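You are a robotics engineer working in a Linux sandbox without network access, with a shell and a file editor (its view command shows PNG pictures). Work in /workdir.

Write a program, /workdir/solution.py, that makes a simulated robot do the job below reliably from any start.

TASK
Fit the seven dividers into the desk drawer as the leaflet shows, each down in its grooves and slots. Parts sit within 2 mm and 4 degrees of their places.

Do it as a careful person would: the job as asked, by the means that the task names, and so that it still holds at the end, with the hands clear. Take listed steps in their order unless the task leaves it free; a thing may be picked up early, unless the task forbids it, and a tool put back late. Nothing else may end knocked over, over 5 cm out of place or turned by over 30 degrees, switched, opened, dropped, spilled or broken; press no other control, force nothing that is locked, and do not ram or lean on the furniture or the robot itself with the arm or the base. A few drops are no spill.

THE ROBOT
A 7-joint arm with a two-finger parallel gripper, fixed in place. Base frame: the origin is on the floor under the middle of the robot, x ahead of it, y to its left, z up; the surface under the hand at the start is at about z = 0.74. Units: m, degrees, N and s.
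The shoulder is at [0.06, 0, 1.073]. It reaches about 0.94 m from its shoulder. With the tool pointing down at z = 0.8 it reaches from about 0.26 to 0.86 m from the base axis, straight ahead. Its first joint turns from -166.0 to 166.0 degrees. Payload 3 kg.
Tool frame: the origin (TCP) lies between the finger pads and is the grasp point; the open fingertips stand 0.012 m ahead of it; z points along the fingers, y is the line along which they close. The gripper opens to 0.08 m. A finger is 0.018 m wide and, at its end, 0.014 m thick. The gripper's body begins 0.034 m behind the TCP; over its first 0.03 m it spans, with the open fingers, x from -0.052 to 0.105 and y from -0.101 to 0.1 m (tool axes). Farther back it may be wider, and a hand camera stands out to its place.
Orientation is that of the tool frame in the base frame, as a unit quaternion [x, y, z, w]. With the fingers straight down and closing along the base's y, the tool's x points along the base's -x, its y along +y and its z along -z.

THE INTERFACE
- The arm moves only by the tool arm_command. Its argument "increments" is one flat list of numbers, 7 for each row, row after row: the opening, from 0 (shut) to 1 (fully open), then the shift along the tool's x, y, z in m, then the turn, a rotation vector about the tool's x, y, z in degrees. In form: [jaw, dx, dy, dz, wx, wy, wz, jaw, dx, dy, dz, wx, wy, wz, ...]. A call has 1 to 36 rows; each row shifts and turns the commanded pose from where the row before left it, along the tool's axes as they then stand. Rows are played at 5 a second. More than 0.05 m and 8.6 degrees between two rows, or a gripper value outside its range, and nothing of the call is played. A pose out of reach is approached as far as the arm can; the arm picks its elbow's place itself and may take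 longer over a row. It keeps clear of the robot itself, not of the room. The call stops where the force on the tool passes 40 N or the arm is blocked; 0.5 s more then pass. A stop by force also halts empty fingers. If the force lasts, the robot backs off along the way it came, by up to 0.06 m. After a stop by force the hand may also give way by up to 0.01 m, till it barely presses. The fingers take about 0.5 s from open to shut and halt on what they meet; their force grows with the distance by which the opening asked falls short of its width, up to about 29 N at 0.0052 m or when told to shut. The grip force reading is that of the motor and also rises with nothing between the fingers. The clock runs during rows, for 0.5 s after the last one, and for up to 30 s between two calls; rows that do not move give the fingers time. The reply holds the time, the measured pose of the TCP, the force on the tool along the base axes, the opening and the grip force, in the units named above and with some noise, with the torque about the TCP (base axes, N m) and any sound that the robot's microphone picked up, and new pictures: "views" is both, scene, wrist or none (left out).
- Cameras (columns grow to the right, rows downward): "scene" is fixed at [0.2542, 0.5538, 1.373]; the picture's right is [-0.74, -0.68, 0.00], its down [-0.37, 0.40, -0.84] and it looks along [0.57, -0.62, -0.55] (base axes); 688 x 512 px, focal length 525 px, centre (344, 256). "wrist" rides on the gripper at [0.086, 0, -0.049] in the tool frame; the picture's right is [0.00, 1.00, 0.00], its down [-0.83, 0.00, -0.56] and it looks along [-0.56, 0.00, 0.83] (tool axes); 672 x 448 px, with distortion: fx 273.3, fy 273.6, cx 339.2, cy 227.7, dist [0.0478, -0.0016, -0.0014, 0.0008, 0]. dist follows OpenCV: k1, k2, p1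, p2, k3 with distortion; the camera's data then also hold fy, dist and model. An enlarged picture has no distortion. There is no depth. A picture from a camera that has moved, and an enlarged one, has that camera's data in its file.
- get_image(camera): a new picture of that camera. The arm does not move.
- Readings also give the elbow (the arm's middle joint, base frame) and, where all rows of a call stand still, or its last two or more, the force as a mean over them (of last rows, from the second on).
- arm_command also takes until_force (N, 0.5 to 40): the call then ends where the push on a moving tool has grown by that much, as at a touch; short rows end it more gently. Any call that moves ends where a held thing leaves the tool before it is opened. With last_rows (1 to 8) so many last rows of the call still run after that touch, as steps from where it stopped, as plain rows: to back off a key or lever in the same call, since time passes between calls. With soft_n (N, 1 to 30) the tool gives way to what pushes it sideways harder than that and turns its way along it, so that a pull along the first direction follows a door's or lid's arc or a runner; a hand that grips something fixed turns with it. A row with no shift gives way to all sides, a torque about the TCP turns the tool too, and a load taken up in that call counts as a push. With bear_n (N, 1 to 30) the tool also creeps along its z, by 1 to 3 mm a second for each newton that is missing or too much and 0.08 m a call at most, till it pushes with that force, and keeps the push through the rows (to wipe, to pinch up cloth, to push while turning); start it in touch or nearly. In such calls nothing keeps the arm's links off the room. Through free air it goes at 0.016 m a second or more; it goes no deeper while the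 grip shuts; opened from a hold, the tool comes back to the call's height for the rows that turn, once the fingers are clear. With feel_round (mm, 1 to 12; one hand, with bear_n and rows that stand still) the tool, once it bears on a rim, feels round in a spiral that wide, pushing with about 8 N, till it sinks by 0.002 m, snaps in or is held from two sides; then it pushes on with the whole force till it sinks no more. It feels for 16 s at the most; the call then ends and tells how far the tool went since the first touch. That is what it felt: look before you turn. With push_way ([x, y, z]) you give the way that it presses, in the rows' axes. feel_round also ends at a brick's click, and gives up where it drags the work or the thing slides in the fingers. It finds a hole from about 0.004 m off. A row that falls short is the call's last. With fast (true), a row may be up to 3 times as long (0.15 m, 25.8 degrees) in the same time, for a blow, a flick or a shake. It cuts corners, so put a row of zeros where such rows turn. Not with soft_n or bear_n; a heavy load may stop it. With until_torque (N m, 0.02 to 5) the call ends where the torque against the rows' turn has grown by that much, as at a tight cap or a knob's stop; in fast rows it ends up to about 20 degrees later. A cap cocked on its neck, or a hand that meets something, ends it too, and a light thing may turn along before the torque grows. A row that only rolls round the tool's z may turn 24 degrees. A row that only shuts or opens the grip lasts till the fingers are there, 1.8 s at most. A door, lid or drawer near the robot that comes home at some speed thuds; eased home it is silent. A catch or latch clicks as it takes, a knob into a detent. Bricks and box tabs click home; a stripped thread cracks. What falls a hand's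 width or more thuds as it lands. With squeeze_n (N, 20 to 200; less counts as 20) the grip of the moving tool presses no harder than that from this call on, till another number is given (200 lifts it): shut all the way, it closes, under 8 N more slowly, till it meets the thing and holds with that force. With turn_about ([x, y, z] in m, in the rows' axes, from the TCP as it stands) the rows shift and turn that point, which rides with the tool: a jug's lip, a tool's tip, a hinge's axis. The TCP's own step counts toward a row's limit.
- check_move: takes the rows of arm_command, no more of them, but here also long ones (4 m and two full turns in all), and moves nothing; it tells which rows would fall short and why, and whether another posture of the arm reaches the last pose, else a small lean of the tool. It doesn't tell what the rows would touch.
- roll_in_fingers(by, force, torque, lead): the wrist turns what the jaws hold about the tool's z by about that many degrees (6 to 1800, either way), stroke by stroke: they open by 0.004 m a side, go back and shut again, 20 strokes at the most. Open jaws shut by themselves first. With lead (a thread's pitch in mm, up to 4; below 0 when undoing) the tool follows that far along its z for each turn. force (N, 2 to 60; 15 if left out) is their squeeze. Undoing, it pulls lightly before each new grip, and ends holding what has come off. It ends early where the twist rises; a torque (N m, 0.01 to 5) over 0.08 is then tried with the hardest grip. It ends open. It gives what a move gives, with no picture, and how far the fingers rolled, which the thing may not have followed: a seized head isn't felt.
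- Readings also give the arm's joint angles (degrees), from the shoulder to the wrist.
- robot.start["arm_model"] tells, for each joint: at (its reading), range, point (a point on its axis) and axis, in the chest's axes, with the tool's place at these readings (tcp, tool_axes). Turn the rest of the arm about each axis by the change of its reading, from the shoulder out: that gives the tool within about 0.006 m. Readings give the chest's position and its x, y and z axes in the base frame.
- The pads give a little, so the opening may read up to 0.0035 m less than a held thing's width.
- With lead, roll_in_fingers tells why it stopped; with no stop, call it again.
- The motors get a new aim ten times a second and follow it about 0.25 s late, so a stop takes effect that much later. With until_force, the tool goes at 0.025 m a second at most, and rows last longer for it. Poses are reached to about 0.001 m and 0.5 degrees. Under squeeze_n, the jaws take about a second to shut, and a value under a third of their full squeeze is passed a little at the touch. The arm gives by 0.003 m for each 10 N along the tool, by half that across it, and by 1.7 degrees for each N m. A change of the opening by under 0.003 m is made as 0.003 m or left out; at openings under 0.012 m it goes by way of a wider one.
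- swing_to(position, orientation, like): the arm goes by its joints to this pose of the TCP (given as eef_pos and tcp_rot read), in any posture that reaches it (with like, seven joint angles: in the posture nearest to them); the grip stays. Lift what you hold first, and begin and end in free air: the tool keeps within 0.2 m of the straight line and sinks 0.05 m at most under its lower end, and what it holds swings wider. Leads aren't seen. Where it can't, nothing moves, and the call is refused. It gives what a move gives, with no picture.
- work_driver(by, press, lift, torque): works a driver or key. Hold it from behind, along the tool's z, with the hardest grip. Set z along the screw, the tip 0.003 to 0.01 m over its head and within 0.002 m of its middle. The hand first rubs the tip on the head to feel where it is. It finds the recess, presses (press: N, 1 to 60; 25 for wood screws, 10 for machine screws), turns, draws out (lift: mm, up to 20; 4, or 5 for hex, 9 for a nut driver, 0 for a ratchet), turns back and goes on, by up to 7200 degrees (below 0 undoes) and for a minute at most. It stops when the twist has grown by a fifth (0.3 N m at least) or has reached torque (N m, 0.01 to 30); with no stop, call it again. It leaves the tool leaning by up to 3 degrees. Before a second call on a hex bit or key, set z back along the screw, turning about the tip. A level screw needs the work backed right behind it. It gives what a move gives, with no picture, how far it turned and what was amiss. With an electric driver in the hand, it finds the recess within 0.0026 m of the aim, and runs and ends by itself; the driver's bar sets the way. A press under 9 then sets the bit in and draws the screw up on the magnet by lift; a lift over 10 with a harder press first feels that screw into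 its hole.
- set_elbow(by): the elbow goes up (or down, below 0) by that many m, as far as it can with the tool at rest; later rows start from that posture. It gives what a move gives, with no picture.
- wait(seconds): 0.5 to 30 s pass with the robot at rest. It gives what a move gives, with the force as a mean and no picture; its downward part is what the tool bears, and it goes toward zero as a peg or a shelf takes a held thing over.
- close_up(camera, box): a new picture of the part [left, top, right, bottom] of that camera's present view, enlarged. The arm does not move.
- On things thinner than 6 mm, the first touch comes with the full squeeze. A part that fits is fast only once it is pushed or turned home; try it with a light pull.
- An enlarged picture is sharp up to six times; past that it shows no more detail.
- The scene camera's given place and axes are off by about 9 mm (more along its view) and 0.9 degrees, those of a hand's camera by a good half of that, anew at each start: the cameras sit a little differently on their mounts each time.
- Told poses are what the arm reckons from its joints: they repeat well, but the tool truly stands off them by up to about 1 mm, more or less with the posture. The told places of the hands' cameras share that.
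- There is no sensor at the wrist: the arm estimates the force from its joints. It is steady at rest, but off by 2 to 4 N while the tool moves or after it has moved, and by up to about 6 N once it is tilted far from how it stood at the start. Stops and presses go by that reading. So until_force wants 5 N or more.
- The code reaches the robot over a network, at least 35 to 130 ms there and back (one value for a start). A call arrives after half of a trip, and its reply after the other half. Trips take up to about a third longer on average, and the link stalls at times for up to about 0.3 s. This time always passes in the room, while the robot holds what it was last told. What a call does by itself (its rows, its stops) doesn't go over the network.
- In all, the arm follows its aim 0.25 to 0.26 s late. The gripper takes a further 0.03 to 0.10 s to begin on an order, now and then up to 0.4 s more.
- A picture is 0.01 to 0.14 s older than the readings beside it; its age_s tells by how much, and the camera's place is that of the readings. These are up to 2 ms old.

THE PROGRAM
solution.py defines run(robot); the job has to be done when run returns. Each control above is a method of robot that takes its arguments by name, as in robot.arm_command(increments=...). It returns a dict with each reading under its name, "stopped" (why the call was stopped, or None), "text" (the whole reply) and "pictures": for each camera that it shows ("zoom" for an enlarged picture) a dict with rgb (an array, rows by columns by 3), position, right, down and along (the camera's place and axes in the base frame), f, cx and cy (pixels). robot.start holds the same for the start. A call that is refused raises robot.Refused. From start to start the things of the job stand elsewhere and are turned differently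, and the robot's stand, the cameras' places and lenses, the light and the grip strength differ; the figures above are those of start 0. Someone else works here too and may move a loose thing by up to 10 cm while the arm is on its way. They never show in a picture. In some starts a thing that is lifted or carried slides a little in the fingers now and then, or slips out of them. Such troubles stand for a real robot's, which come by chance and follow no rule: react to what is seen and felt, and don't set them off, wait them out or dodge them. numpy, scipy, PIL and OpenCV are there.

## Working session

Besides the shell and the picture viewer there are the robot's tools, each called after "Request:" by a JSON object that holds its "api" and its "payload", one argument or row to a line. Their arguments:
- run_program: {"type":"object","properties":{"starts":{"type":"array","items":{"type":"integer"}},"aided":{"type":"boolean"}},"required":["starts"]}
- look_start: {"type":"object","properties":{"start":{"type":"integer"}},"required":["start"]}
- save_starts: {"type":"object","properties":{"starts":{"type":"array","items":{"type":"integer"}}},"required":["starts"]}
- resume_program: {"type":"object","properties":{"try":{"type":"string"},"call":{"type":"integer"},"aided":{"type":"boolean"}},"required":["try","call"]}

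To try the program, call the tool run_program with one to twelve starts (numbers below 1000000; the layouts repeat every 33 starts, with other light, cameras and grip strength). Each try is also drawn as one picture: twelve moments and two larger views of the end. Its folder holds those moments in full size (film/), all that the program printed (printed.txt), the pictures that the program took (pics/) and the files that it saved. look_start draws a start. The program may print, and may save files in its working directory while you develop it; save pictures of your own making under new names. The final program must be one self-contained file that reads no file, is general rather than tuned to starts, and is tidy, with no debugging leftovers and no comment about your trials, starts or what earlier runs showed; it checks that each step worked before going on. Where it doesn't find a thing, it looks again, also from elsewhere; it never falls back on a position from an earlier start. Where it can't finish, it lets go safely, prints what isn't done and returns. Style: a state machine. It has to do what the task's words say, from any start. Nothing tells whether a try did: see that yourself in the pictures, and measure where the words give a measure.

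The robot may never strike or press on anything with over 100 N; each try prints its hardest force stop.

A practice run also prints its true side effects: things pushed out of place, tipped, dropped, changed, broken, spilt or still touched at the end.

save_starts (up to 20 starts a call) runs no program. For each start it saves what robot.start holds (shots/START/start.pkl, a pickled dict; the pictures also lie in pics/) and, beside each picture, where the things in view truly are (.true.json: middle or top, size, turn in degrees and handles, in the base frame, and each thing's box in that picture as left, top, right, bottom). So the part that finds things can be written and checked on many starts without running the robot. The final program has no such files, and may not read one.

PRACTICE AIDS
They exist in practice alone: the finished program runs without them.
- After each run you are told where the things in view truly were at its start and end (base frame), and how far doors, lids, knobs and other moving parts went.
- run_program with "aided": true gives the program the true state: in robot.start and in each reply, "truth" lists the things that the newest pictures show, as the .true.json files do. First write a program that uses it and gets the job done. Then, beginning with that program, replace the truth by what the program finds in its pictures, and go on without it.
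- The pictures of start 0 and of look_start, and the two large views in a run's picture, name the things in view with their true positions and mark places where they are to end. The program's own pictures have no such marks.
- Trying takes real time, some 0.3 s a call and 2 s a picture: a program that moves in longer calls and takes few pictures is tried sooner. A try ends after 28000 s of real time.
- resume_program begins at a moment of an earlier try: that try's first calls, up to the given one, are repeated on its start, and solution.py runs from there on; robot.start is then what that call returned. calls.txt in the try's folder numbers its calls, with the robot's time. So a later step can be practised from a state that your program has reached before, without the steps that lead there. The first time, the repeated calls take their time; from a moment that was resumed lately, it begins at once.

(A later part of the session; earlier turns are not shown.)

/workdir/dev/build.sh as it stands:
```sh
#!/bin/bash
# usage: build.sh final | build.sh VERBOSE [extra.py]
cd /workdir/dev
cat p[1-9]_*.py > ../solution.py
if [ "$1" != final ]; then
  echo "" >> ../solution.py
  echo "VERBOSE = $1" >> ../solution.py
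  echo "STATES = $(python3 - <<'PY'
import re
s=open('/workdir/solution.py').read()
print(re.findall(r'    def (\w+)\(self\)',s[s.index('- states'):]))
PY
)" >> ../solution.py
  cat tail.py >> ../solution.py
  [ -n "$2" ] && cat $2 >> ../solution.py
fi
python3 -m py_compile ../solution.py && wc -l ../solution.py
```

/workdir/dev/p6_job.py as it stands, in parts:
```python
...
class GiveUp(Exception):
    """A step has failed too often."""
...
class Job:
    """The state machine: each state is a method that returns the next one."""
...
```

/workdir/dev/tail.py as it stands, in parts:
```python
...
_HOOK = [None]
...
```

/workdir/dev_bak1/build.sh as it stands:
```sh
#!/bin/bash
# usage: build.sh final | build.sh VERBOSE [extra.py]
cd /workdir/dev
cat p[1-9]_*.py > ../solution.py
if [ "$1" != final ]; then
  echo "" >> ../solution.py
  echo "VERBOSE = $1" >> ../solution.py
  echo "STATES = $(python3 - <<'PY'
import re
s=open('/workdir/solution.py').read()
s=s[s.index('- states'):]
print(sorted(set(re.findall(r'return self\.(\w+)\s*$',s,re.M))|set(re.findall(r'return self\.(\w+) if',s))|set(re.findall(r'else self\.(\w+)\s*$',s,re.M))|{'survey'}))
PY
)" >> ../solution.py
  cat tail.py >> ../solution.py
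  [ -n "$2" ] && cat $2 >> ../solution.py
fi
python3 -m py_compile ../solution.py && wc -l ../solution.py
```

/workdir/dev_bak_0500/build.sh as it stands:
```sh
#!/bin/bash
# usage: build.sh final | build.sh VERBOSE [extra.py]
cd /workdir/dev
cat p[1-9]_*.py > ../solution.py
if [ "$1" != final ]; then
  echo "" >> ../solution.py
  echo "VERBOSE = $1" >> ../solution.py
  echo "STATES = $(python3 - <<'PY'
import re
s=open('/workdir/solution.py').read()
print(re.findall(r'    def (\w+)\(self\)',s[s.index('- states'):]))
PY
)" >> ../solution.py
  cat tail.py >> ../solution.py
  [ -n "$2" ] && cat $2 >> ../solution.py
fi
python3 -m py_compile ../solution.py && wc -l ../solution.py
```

```bash
cd /workdir; sed -n 908,1200p solution.py
```

```text
# ---------------------------------------------------------------------------------- the job

TRAVEL_HEIGHT, SEARCH_HEIGHT = 140, 200     # of the TCP over the board
CLEAR, HOVER, ENTERED = 100, 66, 55         # of a held divider's lowest point over the board
STAND_OFF = 40                              # from which the hand comes straight in
APPROACH_OPENING, RELEASE_OPENING, LOOSE_OPENING = 24, 16, 12
CALIBRATION_POSES = [pose((-30, 0, 185), 0, 15), pose((-20, -10, 160), -60), pose((-10, 0, 160)),
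                     pose((-60, 0, 210), 0, -15), pose((-20, -20, 170), 80)]
SEARCH_ANGLES = [(70, 0), (10, 15), (-55, 0)]
SEARCH_SPOTS = [(-30, 0), (-30, 280), (-30, -280), (-240, 0), (-240, 280), (-240, -280),
                (-60, 470), (-60, -470)]

# The top of the drawer's front panel serves to change grips: a divider stands on it,
# or lies on it with its top edge jutting out toward the robot.
STANDING = pose((-125, 0, PANEL_TOP + HALF_HEIGHT), 90)
LYING = pose((-128, 0, PANEL_TOP + HALF_THICK), 90, 0, -90)


class GiveUp(Exception):
    """A step has failed too often."""


def backed(tool, distance):
    return tool @ pose((0, 0, -distance))


def lower_corners(kind, frame):
    return transform(frame, [(-kind.half, 0, -HALF_HEIGHT), (kind.half, 0, -HALF_HEIGHT)])


class Job:
    """The state machine: each state is a method that returns the next one."""

    def __init__(self, robot):
        self.arm, self.palette = Arm(robot), Palette()
        self.board, self.drawer = make_board(), make_drawer()
        self.surroundings = make_surroundings()
        self.dividers = [Divider(kind, holder) for kind, holder in HOLDERS]
        self.bodies = [self.board, self.drawer, *self.dividers]
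        self.set_kit(pose((700, 0, BOARD_TOP)))
        pictures = robot.start["pictures"]
        self.views = [View(pictures["scene"]), self.arm.view_of(pictures["wrist"])]
        self.number = self.divider = self.grasp = self.grip = None
        self.spots, self.tried_grips, self.attempts = [], [], Counter()

    # ---------------------------------------------------------------- helpers: the model

    def attempt(self, what, most):
        """Counts an attempt at a step for the present divider; returns how many came before."""
        before = self.attempts[what, self.number]
        if before == most:
            raise GiveUp(f"could not {what}")
        self.attempts[what, self.number] += 1
        return before

    def set_kit(self, frame):
        change = frame @ inv(self.board.pose)
        for body in (self.surroundings, *self.bodies):
            body.pose = change @ body.pose
        self.set_drawer(frame)

    def set_drawer(self, frame):
        self.drawer.pose = frame
        for divider in self.dividers:
            if divider.place is not None:
                divider.pose = frame @ PLACES[divider.place][1]

    def others(self, body):
        return [other for other in self.bodies if other is not body]

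    def obstacles(self):
        return [self.surroundings, *self.others(self.divider)]

    def place(self):
        return self.drawer.pose @ PLACES[self.number][1]

    def candidates(self):
        """The dividers that could fill the present place."""
        return [divider for divider in self.dividers
                if divider.place is None and divider.kind is PLACES[self.number][0]]

    def in_holder(self, divider):
        return is_near(self.board.pose @ divider.holder, divider.pose, (20, 3, 3, 5, 3, 3))

    def is_possible(self, frame):
        """Whether the divider could lie at frame without passing through the kit."""
        gap, = clearance(frame[None], self.divider.boxes[None], self.others(self.divider), -6)
        return gap > -6

    def height(self, frame):
        return frame[2, 3] - self.drawer.pose[2, 3]

    def lower_edge(self):
        """The heights of the two ends of the divider's lower edge."""
        return lower_corners(self.divider.kind, inv(self.drawer.pose) @ self.divider.pose)[:, 2]

    def usual_grasp(self, frame):
        """The grasp that keeps the divider within reach both at frame and at its place."""
        for spot in self.divider.kind.grips:
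            offset = pose((spot, 0, GRIP_HEIGHT)) @ TOOL_DOWN
            if all(outreach(at @ offset) < REACH for at in (frame, self.place())):
                break
        return inv(offset)

    def grasp_is_good(self):
        return self.arm.load == FACES and is_near(
            inv(self.usual_grasp(self.place())), inv(self.grasp), (18, 3, 7, 3, 6, 3))

    # --------------------------------------------------------------- helpers: looking

    def fit(self, body, views, spread, **options):
        return fit_edges(body, views, self.others(body), spread, **options)

    def fit_drawer(self, view, spread):
        fit = self.fit(self.drawer, [view], spread)
        found = fit.support > .48 and fit.score > 600
        if found:
            self.set_drawer(fit.pose)
        return found

    def look_at_kit(self):
        """A view whose camera is set right by the drawer, where enough of that shows."""
        view = self.arm.look()
        fit = self.fit(self.drawer, [view], (2, 2, 1, .3, .3, .5))
        if fit.support > .48 and fit.slack[:3].max() < .15:
            view.camera = self.drawer.pose @ inv(fit.pose) @ view.camera
        return view

    def look_round(self, spot):
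        """Views of a point of the base frame from several sides."""
        views, self.arm.opening = [], FULL_OPENING
        for yaw, pitch in SEARCH_ANGLES:
            tool = pose(spot, heading(self.drawer.pose) + yaw, pitch) @ TOOL_DOWN
            camera = tool @ self.arm.mount @ pose(roll=10)
            tool = pose(spot - camera[:3, 3] - 250 * camera[:3, 2]) @ tool
            tool[:2, 3] *= 1 - max(outreach(tool) - REACH + 20, 0) / norm(tool[:2, 3])
            self.arm.move(*self.route(tool, SEARCH_HEIGHT))
            views.append(self.look_at_kit())
        return views

    def measure_grasp(self, view, doubt=1.15):
        """Updates how the divider sits in the fingers; tells whether it was seen there. It turns
        more readily than it slides, so a slide has to fit better by the factor doubt."""
        options = dict(start=view.tool @ self.grasp, pivot=inv(self.grasp))
        roll = .03 if self.arm.load == FACES else 8
        turned = self.fit(self.divider, [view], (.3, .3, .3, .03, 3, .2), **options)
        slid = self.fit(self.divider, [view], (4, .3, 12, roll, 5, .2), **options)
        fit = slid if slid.score > doubt * turned.score else turned
        if fit.support > .5:
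            self.grasp = inv(view.tool) @ fit.pose
        self.divider.pose = view.tool @ self.grasp
        return fit.support > .5

    def seating(self, divider, number, views):
        """How far the worse end of a divider stands out of its place; None if it is not there."""
        place = self.drawer.pose @ PLACES[number][1]
        fit = self.fit(divider, views, (.5, .4, 4, .4, 2, .15), start=place)
        ends = lower_corners(divider.kind, inv(place) @ fit.pose)
        return np.abs(ends[:, 2] + HALF_HEIGHT).max() if fit.support > .58 else None

    # ---------------------------------------------------------------- helpers: moving

    def over_drawer(self, offset):
        return levelled(self.drawer.pose) @ offset @ TOOL_DOWN

    def at_height(self, tool, height):
        return raised(tool, height - self.height(tool))

    def route(self, target, height=TRAVEL_HEIGHT):
        """Waypoints to the target, so high that the hand and its load clear the kit."""
        stops = [self.arm.aim, target]
        first, last = [bearing(stop) + wrist_turn(stop) for stop in stops]
        if max(abs(last - first), norm(step_between(*stops)[3:])) > 30:
            # The tool turns while it points down, which keeps the wrist from flipping over.
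            turns = zip((self.arm.aim, self.arm.aim, target), (first, (first + last) / 2, last))
            stops[1:1] = [pose(stop[:3, 3], yaw) @ TOOL_DOWN for stop, yaw in turns]
        points = np.array([corner for box in HAND for corner in product(*box)])
        if self.arm.load:
            points = np.r_[points, transform(self.grasp, self.divider.corners())]
        turns = np.concatenate([start @ motion(np.linspace(0, step_between(start, end), 9))
                                for start, end in zip(stops, stops[1:])])
        height = max(height, self.height(target), CLEAR - (turns[:, 2, :3] @ points.T).min())
        return [self.at_height(stop, height) for stop in stops] + [target]

    def travel(self, target, height=TRAVEL_HEIGHT):
        self.arm.go(*self.route(target, height), stride=25 if self.arm.load else 35)
        if target[2, 2] < -.95:
            self.arm.raise_elbow()

    def straighten(self):
        """A slanted grip may leave the shoulder turned round, which limits the arm's reach."""
        if abs(self.arm.joints[2]) > 60:
            self.travel(self.over_drawer(pose((-100, 0, SEARCH_HEIGHT + 30))))
            self.arm.swing_shoulder_to_front()

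    def back_off(self, distance):
        self.arm.move(backed(self.arm.aim, distance), stride=12)

    def tool_for(self, frame, lower_edge):
        """The tool's pose that has the held divider over frame, its lower edge at that height."""
        return raised(frame, lower_edge - FLOOR_TOP) @ inv(self.grasp)

    def lower(self, height, force=TOUCH_FORCE):
        """Lowers the held divider till its lower edge is that high, or till it meets something."""
        return self.arm.touch(raised(self.arm.aim, height - self.lower_edge().mean()), force)

    def can_reach(self, tool, *further):
        return self.arm.reaches(*self.route(backed(tool, STAND_OFF), SEARCH_HEIGHT), tool, *further)

    def set_on_panel(self, frame):
        """Brings the held divider down on the front panel, to that pose of the drawer frame."""
        self.set_drawer(self.board.pose)
        frame = self.drawer.pose @ frame
        over_panel = self.arm.aim.copy()
        over_panel[:2, 3] = (frame @ inv(self.grasp))[:2, 3]
        self.travel(over_panel)
        self.travel(raised(frame @ inv(self.grasp), 45))
        self.measure_grasp(self.arm.look())
        self.arm.go(raised(frame @ inv(self.grasp), 34), stride=8)
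        self.arm.load, self.divider.pose = None, frame
        self.arm.touch(raised(frame @ inv(self.grasp), -1.5), 6)

    # ------------------------------------------------------------ states: finding the kit

    def survey(self):
        """Finds the kit by its colours, then measures the drawer from above."""
        self.attempt("find the drawer", 5)
        self.set_kit(search_kit(self.views, self.bodies, self.board.pose)[0])
        self.travel(self.over_drawer(pose((-50, 0, 260))))
        view = self.arm.look()
        self.set_kit(match_kit([view], self.bodies, self.board.pose, self.board.pose)[0])
        if not self.fit_drawer(view, (10, 10, 5, .7, .7, 2)):
            return self.stand_back
        self.set_kit(levelled(self.drawer.pose))
        return self.calibrate

    def stand_back(self):
        """Takes new views for a survey, from higher up and from another side each time."""
        side = (-1) ** self.attempts["find the drawer", self.number]
        self.travel(self.over_drawer(pose((-200, 150 * side, 320), -25 * side)))
        self.views = [self.arm.look_from_room(), self.arm.look()]
        return self.survey

    def calibrate(self):
        """Measures the camera's mount, the drawer's pose and the colours from several views."""
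        sightings, self.views = [], []
        for offset in CALIBRATION_POSES:
            self.arm.move(self.over_drawer(offset))
            view = self.arm.look()
            if self.fit_drawer(view, (5, 5, 4, .7, .7, 1)):
                sightings.append((view.tool, inv(view.camera) @ self.drawer.pose))
                self.set_kit(self.drawer.pose)
                self.palette.learn(view, self.bodies)
        if len(sightings) < len(CALIBRATION_POSES) - 1:
            return self.stand_back
        self.arm.mount, frame = solve_mount(sightings, self.arm.told_mount, self.drawer.pose)
        self.set_kit(levelled(frame))
        return self.lift if self.arm.load else self.choose

    # ---------------------------------------------------------- states: fitting a divider

    def choose(self):
        """Takes on the leaflet's next place."""
        self.straighten()
        filled = {divider.place for divider in self.dividers}
        self.number = next((n for n in range(len(PLACES)) if n not in filled), None)
        if self.number is None:
            return self.review
        self.divider = self.candidates()[0]
        return self.locate if self.in_holder(self.divider) else self.search

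    def locate(self):
        """Measures the divider in its holder from close by."""
        self.arm.opening = APPROACH_OPENING
        self.grasp = self.usual_grasp(self.divider.pose)
        self.travel(raised(levelled(self.divider.pose) @ inv(self.grasp), 45))
        fit = self.fit(self.divider, [self.arm.look()], (6, 4, .7, .5, .1, 1))
        if fit.support < .6:
            return self.search
        self.divider.pose = fit.pose
        return self.pick

    def pick(self):
        target = levelled(self.divider.pose) @ inv(self.grasp)
        self.arm.go(raised(target, 25))
        if self.arm.touch(target) and self.arm.grip(FACES):
            view = self.arm.look()
            offset = step_between(view.tool @ TOOL_DOWN, self.divider.pose)
            self.grasp = TOOL_DOWN @ motion(offset * (1, 0, 1, 0, 1, 0))
            if self.measure_grasp(view):
                self.arm.move(raised(self.arm.aim, 25), stride=8)
                return self.carry
```

```bash
cd /workdir; sed -n 1200,1470p solution.py
```

```text
                return self.carry
        return self.let_go

    def carry(self):
        self.travel(self.tool_for(levelled(self.place()), HOVER + 25))
        view = self.arm.look()
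        if not self.measure_grasp(view) or not self.grasp_is_good():
            return self.regrip
        return self.align if self.fit_drawer(view, (4, 4, 2, .3, .3, 1)) else self.stand_back

    def align(self):
        """Steers the divider, just over the walls, till both its ends are over their grooves."""
        failures = self.attempt("line the divider up with its grooves", 12)
        aim = self.tool_for(levelled(self.place()), HOVER)
        for count in range(16):
            # The joints stick on small steps, so each try comes in afresh from the same side.
            self.arm.go(raised(aim, 8) @ pose(yaw=1.5), raised(aim, 4), aim, stride=8)
            view = self.arm.look()
            if not (self.measure_grasp(view) and self.grasp_is_good()
                    and self.fit_drawer(view, (2, 2, 1, .15, .15, .5))):
                break
            ends = lower_corners(self.divider.kind, inv(self.place()) @ self.divider.pose)
            across, lengthwise = np.abs(ends[:, 1]).max(), abs(ends[:, 0].mean())
            level = np.abs(self.lower_edge() - HOVER).max() < 2.5
            if level and max(across, lengthwise) < .4 + .03 * count:
                return self.enter
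            miss = step_between(view.tool, self.tool_for(self.place(), HOVER))
            miss[3] = 0
            aim = aim @ motion(miss * (1 if count == 0 or not level else .6))
        return self.regrip if failures % 3 == 2 else self.carry

    def enter(self):
        """Lowers the divider a little way into its grooves, and sees that both ends went in."""
        self.lower(ENTERED)
        seen = self.measure_grasp(self.arm.look(), doubt=1.4)
        if seen and np.abs(self.lower_edge() - ENTERED).max() < 2:
            return self.seat
        self.arm.move(raised(self.arm.aim, 18), stride=6)
        return self.regrip if self.attempt("enter the grooves", 8) % 2 else self.align

    def seat(self):
        self.lower(FLOOR_TOP - 1)
        self.arm.open(RELEASE_OPENING)
        self.back_off(30)
        self.divider.pose = self.place()
        return self.inspect

    def inspect(self):
        """Measures the divider in the drawer from two sides."""
        self.attempt("get the divider down in its grooves", 10)
        side = PLACES[self.number][1][1, 3]
        self.arm.move(self.at_height(self.arm.aim, TRAVEL_HEIGHT))
        views = [self.look_at_kit()]
        self.travel(self.over_drawer(pose((-45, side - np.copysign(100, side), TRAVEL_HEIGHT))))
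        views.append(self.look_at_kit())
        error = self.seating(self.divider, self.number, views)
        if error is not None and error < 1.5:
            self.divider.place = self.number
            return self.choose
        if error is None or self.attempts["press it home", self.number]:
            return self.search
        return self.press

    def press(self):
        """Pushes a divider that stands high down with the fingertips, near each end."""
        self.attempt("press it home", 1)
        self.arm.opening = 0
        for spot in (30 - self.divider.kind.half, self.divider.kind.half - 30):
            target = self.place() @ pose((spot, 0, HALF_HEIGHT + FINGERTIP - 1)) @ TOOL_DOWN
            self.travel(raised(target, 25))
            self.arm.touch(target, 15)
        return self.inspect

    def review(self):
        """Measures all dividers once more, with the hand clear of the drawer."""
        self.attempt("keep all dividers down", 4)
        views = self.look_round(transform(self.drawer.pose, [(-15, 0, 40)])[0])
        for divider in self.dividers:
            error = self.seating(divider, divider.place, views)
            if error is None or error > 1.8:
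                self.divider, self.number, divider.place = divider, divider.place, None
                return self.inspect
        return self.finish

    # ------------------------------------------------- states: taking up a stray divider

    def unwind(self):
        """After a move that fell short: rises, and tries again from the arm's plain posture."""
        count = self.attempt("move the arm as planned", 6)
        self.arm.move(self.at_height(self.arm.aim, SEARCH_HEIGHT + 20 * count), stride=15)
        self.arm.raise_elbow()
        self.travel(self.over_drawer(pose((-100, 0, SEARCH_HEIGHT), 45 * (count % 3))))
        self.straighten()
        return self.lift if self.arm.load else self.search if self.divider else self.stand_back

    def slipped(self):
        self.divider.pose = self.arm.tool @ self.grasp
        return self.let_go

    def let_go(self):
        self.arm.open(min(self.arm.width + 12, FULL_OPENING))
        self.back_off(STAND_OFF)
        return self.search

    def search(self):
        """Makes sure of the drawer, and lists where to look: first where the divider was last."""
        self.attempt("take the divider up", 20)
        self.arm.opening = FULL_OPENING
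        self.set_drawer(self.board.pose)
        self.straighten()
        self.travel(self.over_drawer(pose((-30, 0, SEARCH_HEIGHT))), SEARCH_HEIGHT)
        last, self.divider.pose = self.divider.pose, raised(self.divider.pose, -1000)
        found = self.fit_drawer(self.arm.look(), (4, 4, 2, .3, .3, 1))
        if not found or not is_near(self.board.pose, self.drawer.pose, (3, 3, 3, 1, 1, 1)):
            return self.stand_back
        self.set_drawer(self.board.pose)
        self.spots = [(inv(self.board.pose) @ last)[:2, 3], *SEARCH_SPOTS]
        return self.scan

    def scan(self):
        if not self.spots:
            raise GiveUp("could not find the divider")
        self.attempt("find the divider", 60)
        spot = transform(self.board.pose, [(*self.spots.pop(0), 30)])[0]
        self.views = self.look_round(spot)
        seen = find_stray(self.divider, self.views, self.obstacles(), self.palette, spot)
        found = next(filter(self.is_possible, seen), None)
        if found is None:
            return self.scan
        if norm(found[:2, 3] - spot[:2]) > 110:
            self.spots.insert(0, (inv(self.board.pose) @ found)[:2, 3])
            return self.scan
        self.divider.pose = found
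        flips = FLIPS[::2] if self.divider.kind.reversible else FLIPS[:1]
        if any(is_near(self.place(), found @ flip, (2, 2, 1.5, 2, 1, 1)) for flip in flips):
            return self.inspect
        return self.plan

    def plan(self):
        """Chooses a grip that is clear, in reach and has not failed yet, or else makes room."""
        if any(other.place is not None and other.place > self.number for other in self.dividers):
            raise GiveUp("could not correct a divider that lies under others")
        seen = inv(self.board.pose) @ self.divider.pose
        juts_out = norm((seen[:3, 3] - LYING[:3, 3])[::2]) < 6 and seen[0, 2] < -.98
        grips = plan_grips(self.divider.kind, self.divider.pose, self.obstacles(),
                           [FACES] if juts_out else [FACES, EDGES])
        untried = [grip for grip in grips
                   if not any(is_near(grip.tool, tried, ALIKE) for tried in self.tried_grips)]
        self.grip = next((grip for grip in untried if self.can_reach(grip.tool)), None)
        if self.grip and len(self.tried_grips) < 3:
            self.tried_grips.append(self.grip.tool)
            return self.take
        self.tried_grips = []
        twins = [other for other in self.candidates()
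                 if other is not self.divider and self.in_holder(other)]
        if twins and abs(seen[1, 3]) > 175:
            # It lies beside the drawer; there is more room round it once its twin is gone.
            self.divider = twins[0]
            return self.locate
        return self.drag

    def take(self):
        """Measures the divider once more from close by, and grips it as planned."""
        self.arm.opening, self.grasp = self.grip.opening, self.grip.grasp
        self.travel(backed(self.grip.tool, STAND_OFF), SEARCH_HEIGHT)
        fit = self.fit(self.divider, [self.arm.look()], (1.5, 1.5, 1.5, 1, .3, .3))
        target = self.grip.tool
        if fit.support > .5:
            target = fit.pose @ inv(self.divider.pose) @ target
        self.arm.go(backed(target, 32), stride=8)
        self.arm.touch(target, 6)
        if is_near(target, self.arm.tool, (3, 3, 4, 2, 2, 2)):
            self.arm.open(0)
            self.arm.touch(raised(self.arm.aim, 20), 25)
            if self.arm.grip(self.grip.size):
                return self.lift
        return self.let_go

    def drag(self):
        """Slides a divider that cannot be gripped where it lies, with the fingertips on it."""
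        stir = self.attempt("get the divider free", 9) % 3 == 2
        for tool, *shifts in plan_drags(self.divider, self.obstacles(), stir):
            if self.can_reach(tool, *[pose(shift) @ tool for shift in shifts]):
                break
        else:
            raise GiveUp("could not get at the divider")
        self.arm.opening = 0
        self.travel(backed(tool, STAND_OFF), SEARCH_HEIGHT)
        if not self.arm.touch(backed(tool, -6), 5):
            path = [pose(shift) @ self.arm.aim for shift in shifts]
            self.arm.move(*path, stride=5, bear_n=5, until_force=18)
            self.divider.pose = pose(shifts[-1]) @ self.divider.pose
        self.back_off(30)
        self.arm.aim = self.arm.tool
        return self.search

    def lift(self):
        """Lifts the divider clear, and goes on by how it sits in the fingers."""
        self.attempt("bring the divider upright", 25)
        if not self.arm.touch(raised(self.arm.aim, 30), 20):
            return self.let_go
        self.arm.move(self.route(self.arm.aim)[0], stride=12)
        self.tried_grips = []
        self.measure_grasp(self.arm.look())
        if self.grasp_is_good():
            return self.carry
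        upright = self.arm.load == FACES and self.grasp[1, 1] > .9 and self.grasp[2, 2] < 0
        return self.regrip if upright else self.lay

    def regrip(self):
        """Stands the divider on the panel between loose fingers, and shifts to the usual grip."""
        self.attempt("change the grip", 10)
        self.set_on_panel(STANDING)
        self.grasp = self.usual_grasp(self.place())
        target = self.divider.pose @ inv(self.grasp)
        turned = target.copy()
        turned[:3, 3] = self.arm.aim[:3, 3]
        self.arm.open(LOOSE_OPENING)
        self.arm.move(turned, target, stride=8)
        return self.lift if self.arm.grip(FACES) else self.let_go

    def lay(self):
        """Lays the divider flat on the panel, where a finger can get under its edge."""
        by_faces = self.arm.load == FACES
        frames = [LYING @ flip for flip in FLIPS[::2]]
        if by_faces:
            # It comes down aslant, and the panel then levers it flat in the fingers.
            pinch = pose((0, 0, HALF_HEIGHT - 8))
            frames = [LYING @ pinch @ pose(roll=45) @ inv(pinch) @ flip for flip in FLIPS]
        frame = min(frames, key=lambda frame: (frame @ inv(self.grasp))[2, 2])
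        self.set_on_panel(frame @ pose((-35, 0, 0)))
        if by_faces:
            self.arm.move(raised(self.divider.pose @ inv(self.grasp), 2), stride=3)
        return self.let_go

    # ------------------------------------------------------------------ states: the end

    def finish(self):
        print("All seven dividers are in place.")

    def abandon(self):
        """Sets down what the fingers hold, takes the hand clear and tells what is left."""
        missing = sorted(set(range(len(PLACES))) - {divider.place for divider in self.dividers})
        print("Not in place:", ", ".join(f"{n + 1} ({PLACES[n][0].name})" for n in missing))
        try:
            if self.arm.load:
                self.arm.load = None
                self.arm.touch(self.at_height(self.arm.aim, 0))
            self.arm.open(min(self.arm.width + 12, FULL_OPENING))
            self.back_off(STAND_OFF)
            self.arm.move(self.route(self.arm.aim, SEARCH_HEIGHT)[0])
        except self.arm.robot.Refused as refusal:
            print("The hand could not be taken clear:", refusal)


def run(robot):
    job = Job(robot)
    state = job.survey
    while state:
        try:
            state = state()
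        except Slipped:
            state = job.slipped
        except Blocked:
            state = job.unwind
        except (GiveUp, robot.Refused) as reason:
            print("Stopped:", reason)
            state = job.abandon
```

```bash
cd /workdir; cat dev/tail.py; echo ------; cat dev/x_drop.py; echo -----; cat dev/sum.py; ls runs | tail -5
```

```text
# ---- practice only
import pickle as _pk, time as _time, sys as _sys
np.set_printoptions(precision=2, suppress=True, linewidth=200)
_LOG = []; _N = [0]; _TRUTH = [None]; _DROP = [None]
class _Robot:
    def __init__(s, r):
        s._r = r; s.start = r.start; s.Refused = r.Refused
        _TRUTH[0] = r.start.get('truth')
    def __getattr__(s, name):
        f = getattr(s._r, name)
        def g(**kw):
            if name == 'arm_command' and _DROP[0] is not None and len(kw['increments']) > 7 * 8:
                rows = np.reshape(kw['increments'], (-1, 7)); k = int(_DROP[0] * (len(rows) - 1)); _DROP[0] = None
                rows = np.vstack([rows[:k + 2], np.zeros((3, 7))]); rows[k:k + 3, 0] = .1
                rep = f(increments=rows.ravel().tolist()); rep['stopped'] = 'induced'; rep['text'] += '\ninduced drop at row %d' % k
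            else:
                rep = f(**kw)
            _N[0] += 1
            lite = {k: v for k, v in rep.items() if k != 'pictures'}
            lite['pictures'] = {c: {k: v for k, v in p.items() if k != 'rgb'} for c, p in (rep.get('pictures') or {}).items()}
            for p in (rep.get('pictures') or {}).values(): p['call'] = _N[0]
            _LOG.append(('call', _N[0], name, kw, lite))
            if rep.get('truth'): _TRUTH[0] = rep['truth']
            if rep.get('stopped') or 'short' in rep['text'] or 'sound' in rep['text'] or 'heard' in rep['text']:
                if name != 'check_move':
                    extra = [l for l in rep['text'].split('\n') if l.split(':')[0] not in ('eef_pos','tcp_rot','torque','grip_force','joint angles','elbow','chest position','chest axes','mean force','truth') and not l.startswith('joints allow')]
                    print('   !', _N[0], ' | '.join(extra)[:420])
            return rep
        return g
_view_init = View.__init__
def _vi(self, picture, *a, **k):
    _view_init(self, picture, *a, **k); self.call = picture.get('call', 0)
View.__init__ = _vi
_fit = Job.fit
def _f(self, body, views, spread, **o):
    start = o.get('start'); start = body.pose if start is None else start
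    r = _fit(self, body, views, spread, **o)
    name = 'drawer' if body is self.drawer else 'div%d' % self.dividers.index(body)
    _LOG.append(('fit', views[0].call, name, dict(spread=spread, start=start, fit=tuple(r), cameras=[v.camera for v in views], calls=[v.call for v in views], tool=views[0].tool, width=self.arm.width, poses=[b.pose for b in self.bodies])))
    if VERBOSE > 1 or (VERBOSE and r.support < .62):
        print('     fit', views[0].call, name, step_between(start, r.pose), round(r.support, 2), round(r.score))
    return r
Job.fit = _f
def _desc(self, P):
    r = inv(self.board.pose) @ P
    e = Rotation.from_matrix(r[:3, :3]).as_euler('ZYX', degrees=True)
    return 'at %s ypr %s' % (r[:3, 3].round(1), e.round(1))
def _truth(self):
    c = [t for t in _TRUTH[0] or [] if t['name'].startswith(self.divider.kind.name)]
    if not c: return ''
    t = min(c, key=lambda t: norm(np.array(t['centre']) * 1000 - self.divider.pose[:3, 3]))
    return ' err %s tilt %s' % ((self.divider.pose[:3, 3] - np.array(t['centre']) * 1000).round(1), t['tilt'])
_HOOK = [None]
def _wrap(name):
    f = getattr(Job, name)
    def g(self):
        n0 = _N[0]; t0 = _time.process_time()
        if _HOOK[0]: _HOOK[0](self, name)
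        try: nxt = f(self)
        except Blocked:
            print('%s[%s] %d-%d > BLOCKED' % (name, self.number, n0 + 1, _N[0])); raise
        except Slipped:
            print('%s[%s] %d-%d SLIPPED' % (name, self.number, n0 + 1, _N[0])); raise
        info = ''
        if self.divider is not None and self.number is not None and name in ('align', 'enter'):
            e = lower_corners(self.divider.kind, inv(self.place()) @ self.divider.pose)
            info = 'ends y %s x %.2f z %s grasp %s' % (e[:, 1], e[:, 0].mean(), e[:, 2] + SEAT, step_between(TOOL_DOWN, self.grasp))
        if name == 'calibrate': _LOG.append(('mount', self.arm.told_mount, self.arm.mount))
        if name == 'calibrate': info = str(step_between(self.arm.told_mount, self.arm.mount)) + str(step_between(np.eye(4), self.drawer.pose))
        if name == 'inspect': info = str(step_between(_LOG[-1][3]['start'], _LOG[-1][3]['fit'][0])) + ' %.2f' % _LOG[-1][3]['fit'][1] if _LOG[-1][0] == 'fit' else ''
        if name == 'review': info = str([round(e[3]['fit'][1], 2) for e in _LOG[-7:] if e[0] == 'fit']) + str([round(step_between(e[3]['start'], e[3]['fit'][0])[2], 1) for e in _LOG[-7:] if e[0] == 'fit'])
        if name == 'scan':
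            _LOG.append(('scan', self.dividers.index(self.divider), [v.call for v in self.views], [v.camera for v in self.views], [b.pose for b in self.bodies], _TRUTH[0], nxt.__name__))
            if nxt.__name__ != 'scan': info = _desc(self, self.divider.pose) + _truth(self)
        if name == 'plan' and nxt.__name__ == 'take':
            G = self.grip
            info = 'cost %.1f open %d size %d tilt %.0f turn %.0f' % (G.cost, G.opening, G.size, np.degrees(np.arccos(min(1, -G.tool[2, 2]))), wrist_turn(G.tool)) + ' tool %s lean %.0f' % (step_between(np.eye(4), inv(G.grasp) @ TOOL_DOWN).round(), np.degrees(np.arcsin(min(1, abs(G.tool[:3, 1] @ self.divider.pose[:3, 2 if G.size == 4 else 1])))))
        if name == 'drag': info = _desc(self, self.divider.pose) + ' hand ' + _desc(self, self.arm.tool @ TOOL_DOWN) + ' cpu %.0f' % (_time.process_time() - t0)
        if name in ('take', 'lift', 'regrip'): info = 'w %.1f tool %s' % (self.arm.width, step_between(np.eye(4), inv(self.grasp) @ TOOL_DOWN).round(1))
        if VERBOSE or name not in ('choose', 'locate', 'pick', 'carry', 'seat', 'slipped', 'let_go', 'search', 'missed') or nxt.__name__ in ('let_go', 'regrip', 'stand_back') and name != 'slipped':
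            print('%s[%s] %d-%d > %s %s' % (name, self.number, n0 + 1, _N[0], getattr(nxt, '__name__', None), info))
        return nxt
    g.__name__ = name
    setattr(Job, name, g)
for _n in STATES:
    if hasattr(Job, _n): _wrap(_n)
_run = run
import builtins as _b
_F = open('trace.txt', 'w')
def print(*a): _b.print(*a, file=_F, flush=True)
def run(robot):
    try:
        _r=_Robot(robot); _run(_r)
        if 'All seven' not in open('trace.txt').read(): _r.get_image(camera='wrist'); _r.get_image(camera='scene')
    except Exception:
        import traceback; print(traceback.format_exc()); raise
    finally:
        _pk.dump(_LOG, open('log.pkl', 'wb'))
        _b.print(' | '.join(l for l in open('trace.txt').read().split('\n') if l.startswith(('All seven','Stopped','Not in','Traceback')))[:200])
------
_DONE=set(); _RNG=[None]
def _hook(job,name):
    if _RNG[0] is None: _RNG[0]=np.random.default_rng(int(job.views[0].rgb.sum()))
    if name=='carry' and job.number not in _DONE:
        _DONE.add(job.number)
        if _RNG[0].random()<DROP_CHANCE: _DROP[0]=_RNG[0].uniform(.25,.85)
_HOOK[0]=_hook
DROP_CHANCE=1
-----
import sys,glob,re
# compact summary: per start, the chain of recovery states
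for d in sorted(glob.glob('/workdir/runs/%s_*'%sys.argv[1])):
    T=open(d+'/trace.txt').read().split('\n')
    out=[]
    for l in T:
        m=re.match(r'(\w+)\[(\w+)\] (\d+)-\d+ (> (\w+)|SLIPPED) ?(.*)',l)
        if m:
            st,k,n,_,nx,info=m.groups()
            if nx is None: out.append('\n  #%s %s slip@%s'%(k,st,n))
            elif nx=='BLOCKED': out.append('%s-BLOCKED@%s'%(st,n))
            elif st=='scan' and nx!='scan':
                p=re.findall(r'\[([^\]]*)\]',info); f=lambda s:','.join('%.0f'%float(x) for x in s.split())
                out.append('(%s|%s)'%(f(p[0]),f(p[1]))+('!err %s'%f(p[2]) if len(p)>2 and max(abs(float(x)) for x in p[2].split())>2.5 else ''))
            elif st=='scan': out.append('scan')
            elif st=='plan': out.append('twin' if nx=='locate' else ('E' if 'size 50' in info else 'F')+info.split('lean ')[-1] if nx=='take' else '')
            elif st in('take','lift','regrip','pick') and nx in('let_go','missed'): out.append('%s-FAIL@%s'%(st,n))
            elif st in('drag','lay','regrip','press','stand_back','unwind'): out.append(st+'@'+n)
            elif st=='align' and nx!='enter' or st=='enter' and nx!='seat' or st=='inspect' and nx!='choose' or st=='review' and nx not in('finish','None') or st=='carry' or st=='locate': out.append('%s[%s]>%s@%s'%(st,k,nx,n))
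        elif l.startswith(('Stopped','Traceback')): out.append('\n  '+l)
        elif l.startswith('   !') and re.search('passed|blocked|over 40|limit',l): out.append('FORCE@'+l.split()[1])
    print(d.split('/')[-1],' '.join(o for o in out if o))
027_start107
027_start108
027_start109
027_start110
027_start111
```

```bash
cd /workdir; cat > dev/x_press.py <<'E'
_SEEN=set()
_seating=Job.seating
def _s(self,divider,number,views):
    e=_seating(self,divider,number,views)
    if number not in _SEEN:
        _SEEN.add(number); return 3.
    return e
Job.seating=_s
def _hook(job,name):
    if name=='align' and job.number==6: raise GiveUp('forced')
_HOOK[0]=_hook
E
dev/build.sh 1 x_press.py
```

```text
1582 ../solution.py
```

Request:
{"api": "run_program", "payload": {
  "starts": [0,7,20],
  "aided": true
}}

```text
start 0: the program ran to its end; ended at 356 s after 218 calls; force stops 0; side effects: none; picture: runs/028_start0/film.png
truly, at the start (base frame, m): long divider middle [0.715, 0.165, 0.78], turned 0.0 degrees; long divider middle [0.715, 0.21, 0.78], turned 0.0 degrees; cross divider middle [0.715, 0.255, 0.78], turned 0.0 degrees; cross divider middle [0.715, 0.3, 0.78], turned 0.0 degrees; short divider middle [0.715, -0.295, 0.78], turned 0.0 degrees; short divider middle [0.715, -0.345, 0.78], turned 0.0 degrees; short divider middle [0.715, -0.395, 0.78], turned 0.0 degrees; grooved desk drawer middle [0.708, -0.06, 0.792], turned -90.0 degrees; divider kit board middle [0.715, -0.06, 0.756], turned -90.0 degrees
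truly, at the end (base frame, m): long divider middle [0.76, -0.06, 0.786], turned 90.0 degrees; long divider middle [0.69, -0.06, 0.786], turned 90.0 degrees; cross divider middle [0.725, -0.01, 0.786], turned 0.0 degrees; cross divider middle [0.725, -0.11, 0.786], turned 0.0 degrees; short divider middle [0.694, 0.04, 0.786], turned 0.0 degrees; short divider middle [0.694, -0.06, 0.786], turned 0.0 degrees; short divider middle [0.694, -0.16, 0.786], turned 0.0 degrees; grooved desk drawer middle [0.708, -0.06, 0.792], turned -90.0 degrees; divider kit board middle [0.715, -0.06, 0.756], turned -90.0 degrees; divider leaflet middle [1.016, -0.102, 0.873], turned -90.0 degrees
Stopped: forced | Not in place: 7 (short)

start 7: the program ran to its end; ended at 343 s after 212 calls; force stops 0; side effects: none; picture: runs/028_start7/film.png
truly, at the start (base frame, m): long divider middle [0.665, 0.265, 0.78], turned 0.0 degrees; long divider middle [0.665, 0.31, 0.78], turned 0.0 degrees; cross divider middle [0.665, 0.355, 0.78], turned 0.0 degrees; cross divider middle [0.665, 0.4, 0.78], turned 0.0 degrees; short divider middle [0.665, -0.195, 0.78], turned 0.0 degrees; short divider middle [0.665, -0.245, 0.78], turned 0.0 degrees; short divider middle [0.665, -0.295, 0.78], turned 0.0 degrees; grooved desk drawer middle [0.658, 0.04, 0.792], turned -90.0 degrees; divider kit board middle [0.665, 0.04, 0.756], turned -90.0 degrees
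truly, at the end (base frame, m): long divider middle [0.71, 0.04, 0.786], turned 90.0 degrees; long divider middle [0.64, 0.04, 0.786], turned 90.0 degrees; cross divider middle [0.675, 0.09, 0.786], turned 0.0 degrees; cross divider middle [0.675, -0.01, 0.786], turned 0.0 degrees; short divider middle [0.644, 0.14, 0.786], turned 0.0 degrees; short divider middle [0.644, 0.04, 0.786], turned 0.0 degrees; short divider middle [0.644, -0.06, 0.786], turned 0.0 degrees; grooved desk drawer middle [0.658, 0.04, 0.792], turned -90.0 degrees; divider kit board middle [0.665, 0.04, 0.756], turned -90.0 degrees; divider leaflet middle [0.958, 0.054, 0.873], turned -89.0 degrees
Stopped: forced | Not in place: 7 (short)

start 20: the program ran to its end; ended at 348 s after 214 calls; force stops 0; side effects: none; picture: runs/028_start20/film.png
truly, at the start (base frame, m): long divider middle [0.665, 0.165, 0.78], turned 0.0 degrees; long divider middle [0.665, 0.21, 0.78], turned 0.0 degrees; cross divider middle [0.665, 0.255, 0.78], turned 0.0 degrees; cross divider middle [0.665, 0.3, 0.78], turned 0.0 degrees; short divider middle [0.665, -0.295, 0.78], turned 0.0 degrees; short divider middle [0.665, -0.345, 0.78], turned 0.0 degrees; short divider middle [0.665, -0.395, 0.78], turned 0.0 degrees; grooved desk drawer middle [0.658, -0.06, 0.792], turned -90.0 degrees
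truly, at the end (base frame, m): long divider middle [0.71, -0.06, 0.786], turned 90.0 degrees; long divider middle [0.64, -0.06, 0.786], turned 90.0 degrees; cross divider middle [0.675, -0.01, 0.786], turned 0.0 degrees; cross divider middle [0.675, -0.11, 0.786], turned 0.0 degrees; short divider middle [0.644, 0.04, 0.786], turned 0.0 degrees; short divider middle [0.644, -0.06, 0.786], turned 0.0 degrees; short divider middle [0.645, -0.16, 0.786], turned 0.0 degrees; grooved desk drawer middle [0.658, -0.06, 0.792], turned -90.0 degrees; divider kit board middle [0.665, -0.06, 0.756], turned -90.0 degrees; divider leaflet middle [0.971, -0.088, 0.873], turned -84.0 degrees
Stopped: forced | Not in place: 7 (short)
```

```bash
cd /workdir; grep -E "press|Stopped|abandon|Not in|!" runs/028_start0/trace.txt | cut -c1-260 | head -50; tail -8 runs/028_start0/calls.txt | cut -c1-200
```

```text
inspect[0] 41-44 > press [-0.48 -0.21  0.06  0.08  0.03 -0.09] 0.84
press[0] 45-48 > inspect 
inspect[1] 73-76 > press [ 0.   -0.24  0.05  0.06 -0.05 -0.04] 0.84
press[1] 77-80 > inspect 
inspect[2] 105-108 > press [-0.46  0.29  0.12 -0.06 -0.08  0.04] 0.75
press[2] 109-112 > inspect 
inspect[3] 133-136 > press [ 0.1   0.07  0.2  -0.39 -0.18 -0.01] 0.68
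press[3] 137-140 > inspect 
inspect[4] 163-166 > press [-0.64  0.23  0.1  -0.27 -0.11  0.16] 0.71
press[4] 167-170 > inspect 
inspect[5] 191-194 > press [-0.21  0.11 -0.01 -0.52 -0.07 -0.08] 0.71
press[5] 195-198 > inspect 
Stopped: forced
Not in place: 7 (short)
   ! 212 t: 350.1 | contact_force: [0.1, -1.9, 1.5] | width: 0.004 | stopped in row 23: the force on the tool changed by as much as was asked; the commanded pose now lies on the row's line, as far along as the tool got
   ! 213 t: 351.3 | contact_force: [0.5, -0.7, 0.7] | width: 0.004 | stopped in row 3: the force on the tool changed by as much as was asked; the commanded pose now lies on the row's line, as far along as the tool got
abandon[6] 212-216 > None 
211 344.7 s get_image
212 350.1 s arm_command
213 351.3 s arm_command
214 352.7 s arm_command
215 354.4 s arm_command
216 356.2 s arm_command
217 356.3 s get_image
218 356.4 s get_image
```

View /workdir/runs/028_start0/film.png

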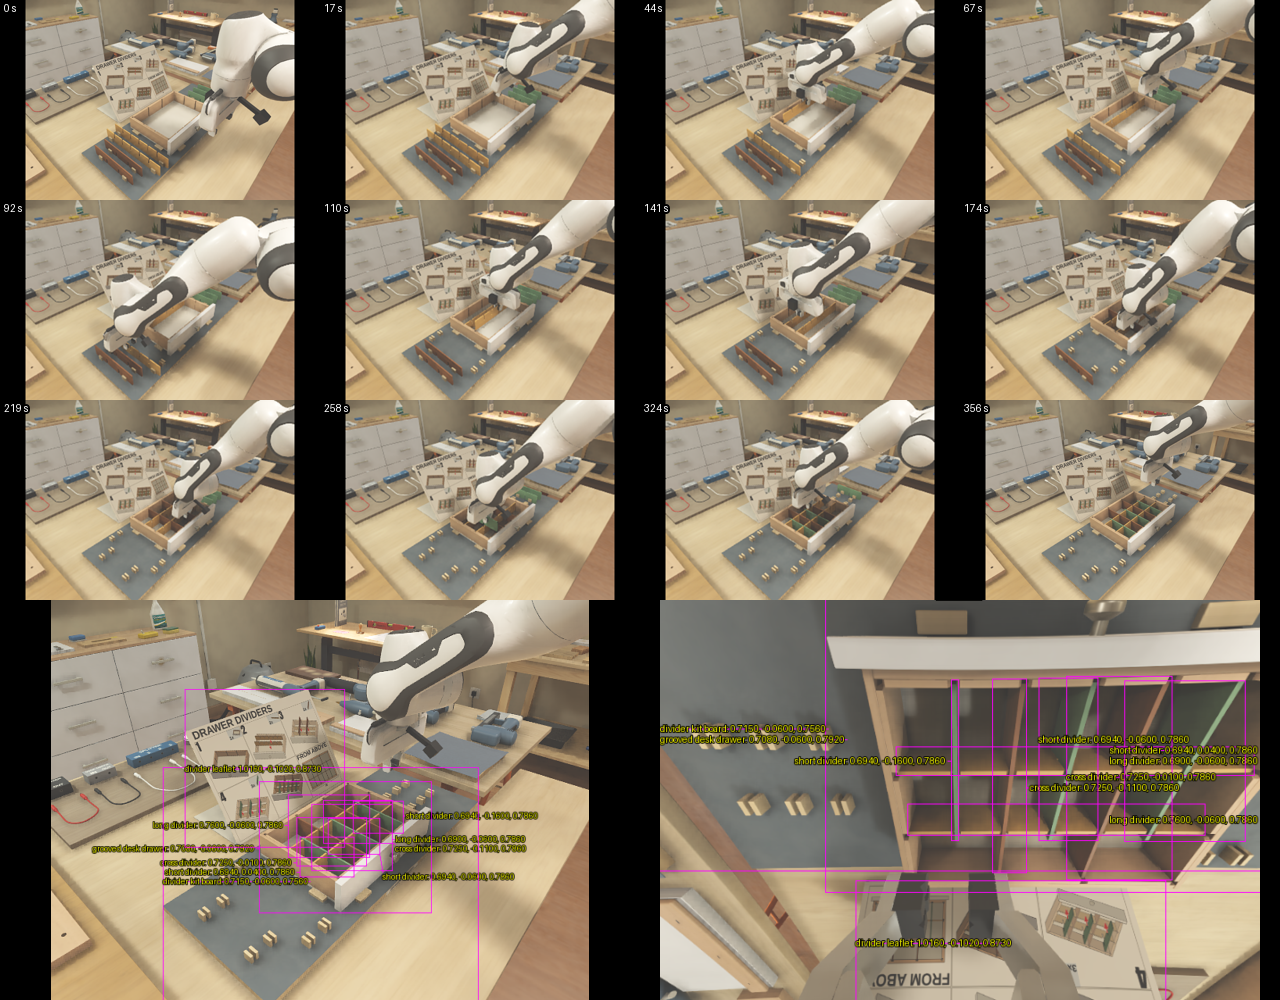

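```bash
cd /workdir; dev/build.sh final; md5sum solution.py; grep -nE "VERBOSE|truth|pickle|open\(.*'" solution.py; python3 -m pyflakes solution.py 2>/dev/null; awk 'length>100' solution.py | wc -l
```

```text
1467 ../solution.py
9b2af24e304112bc3b18bb8936f31398  solution.py
0
```

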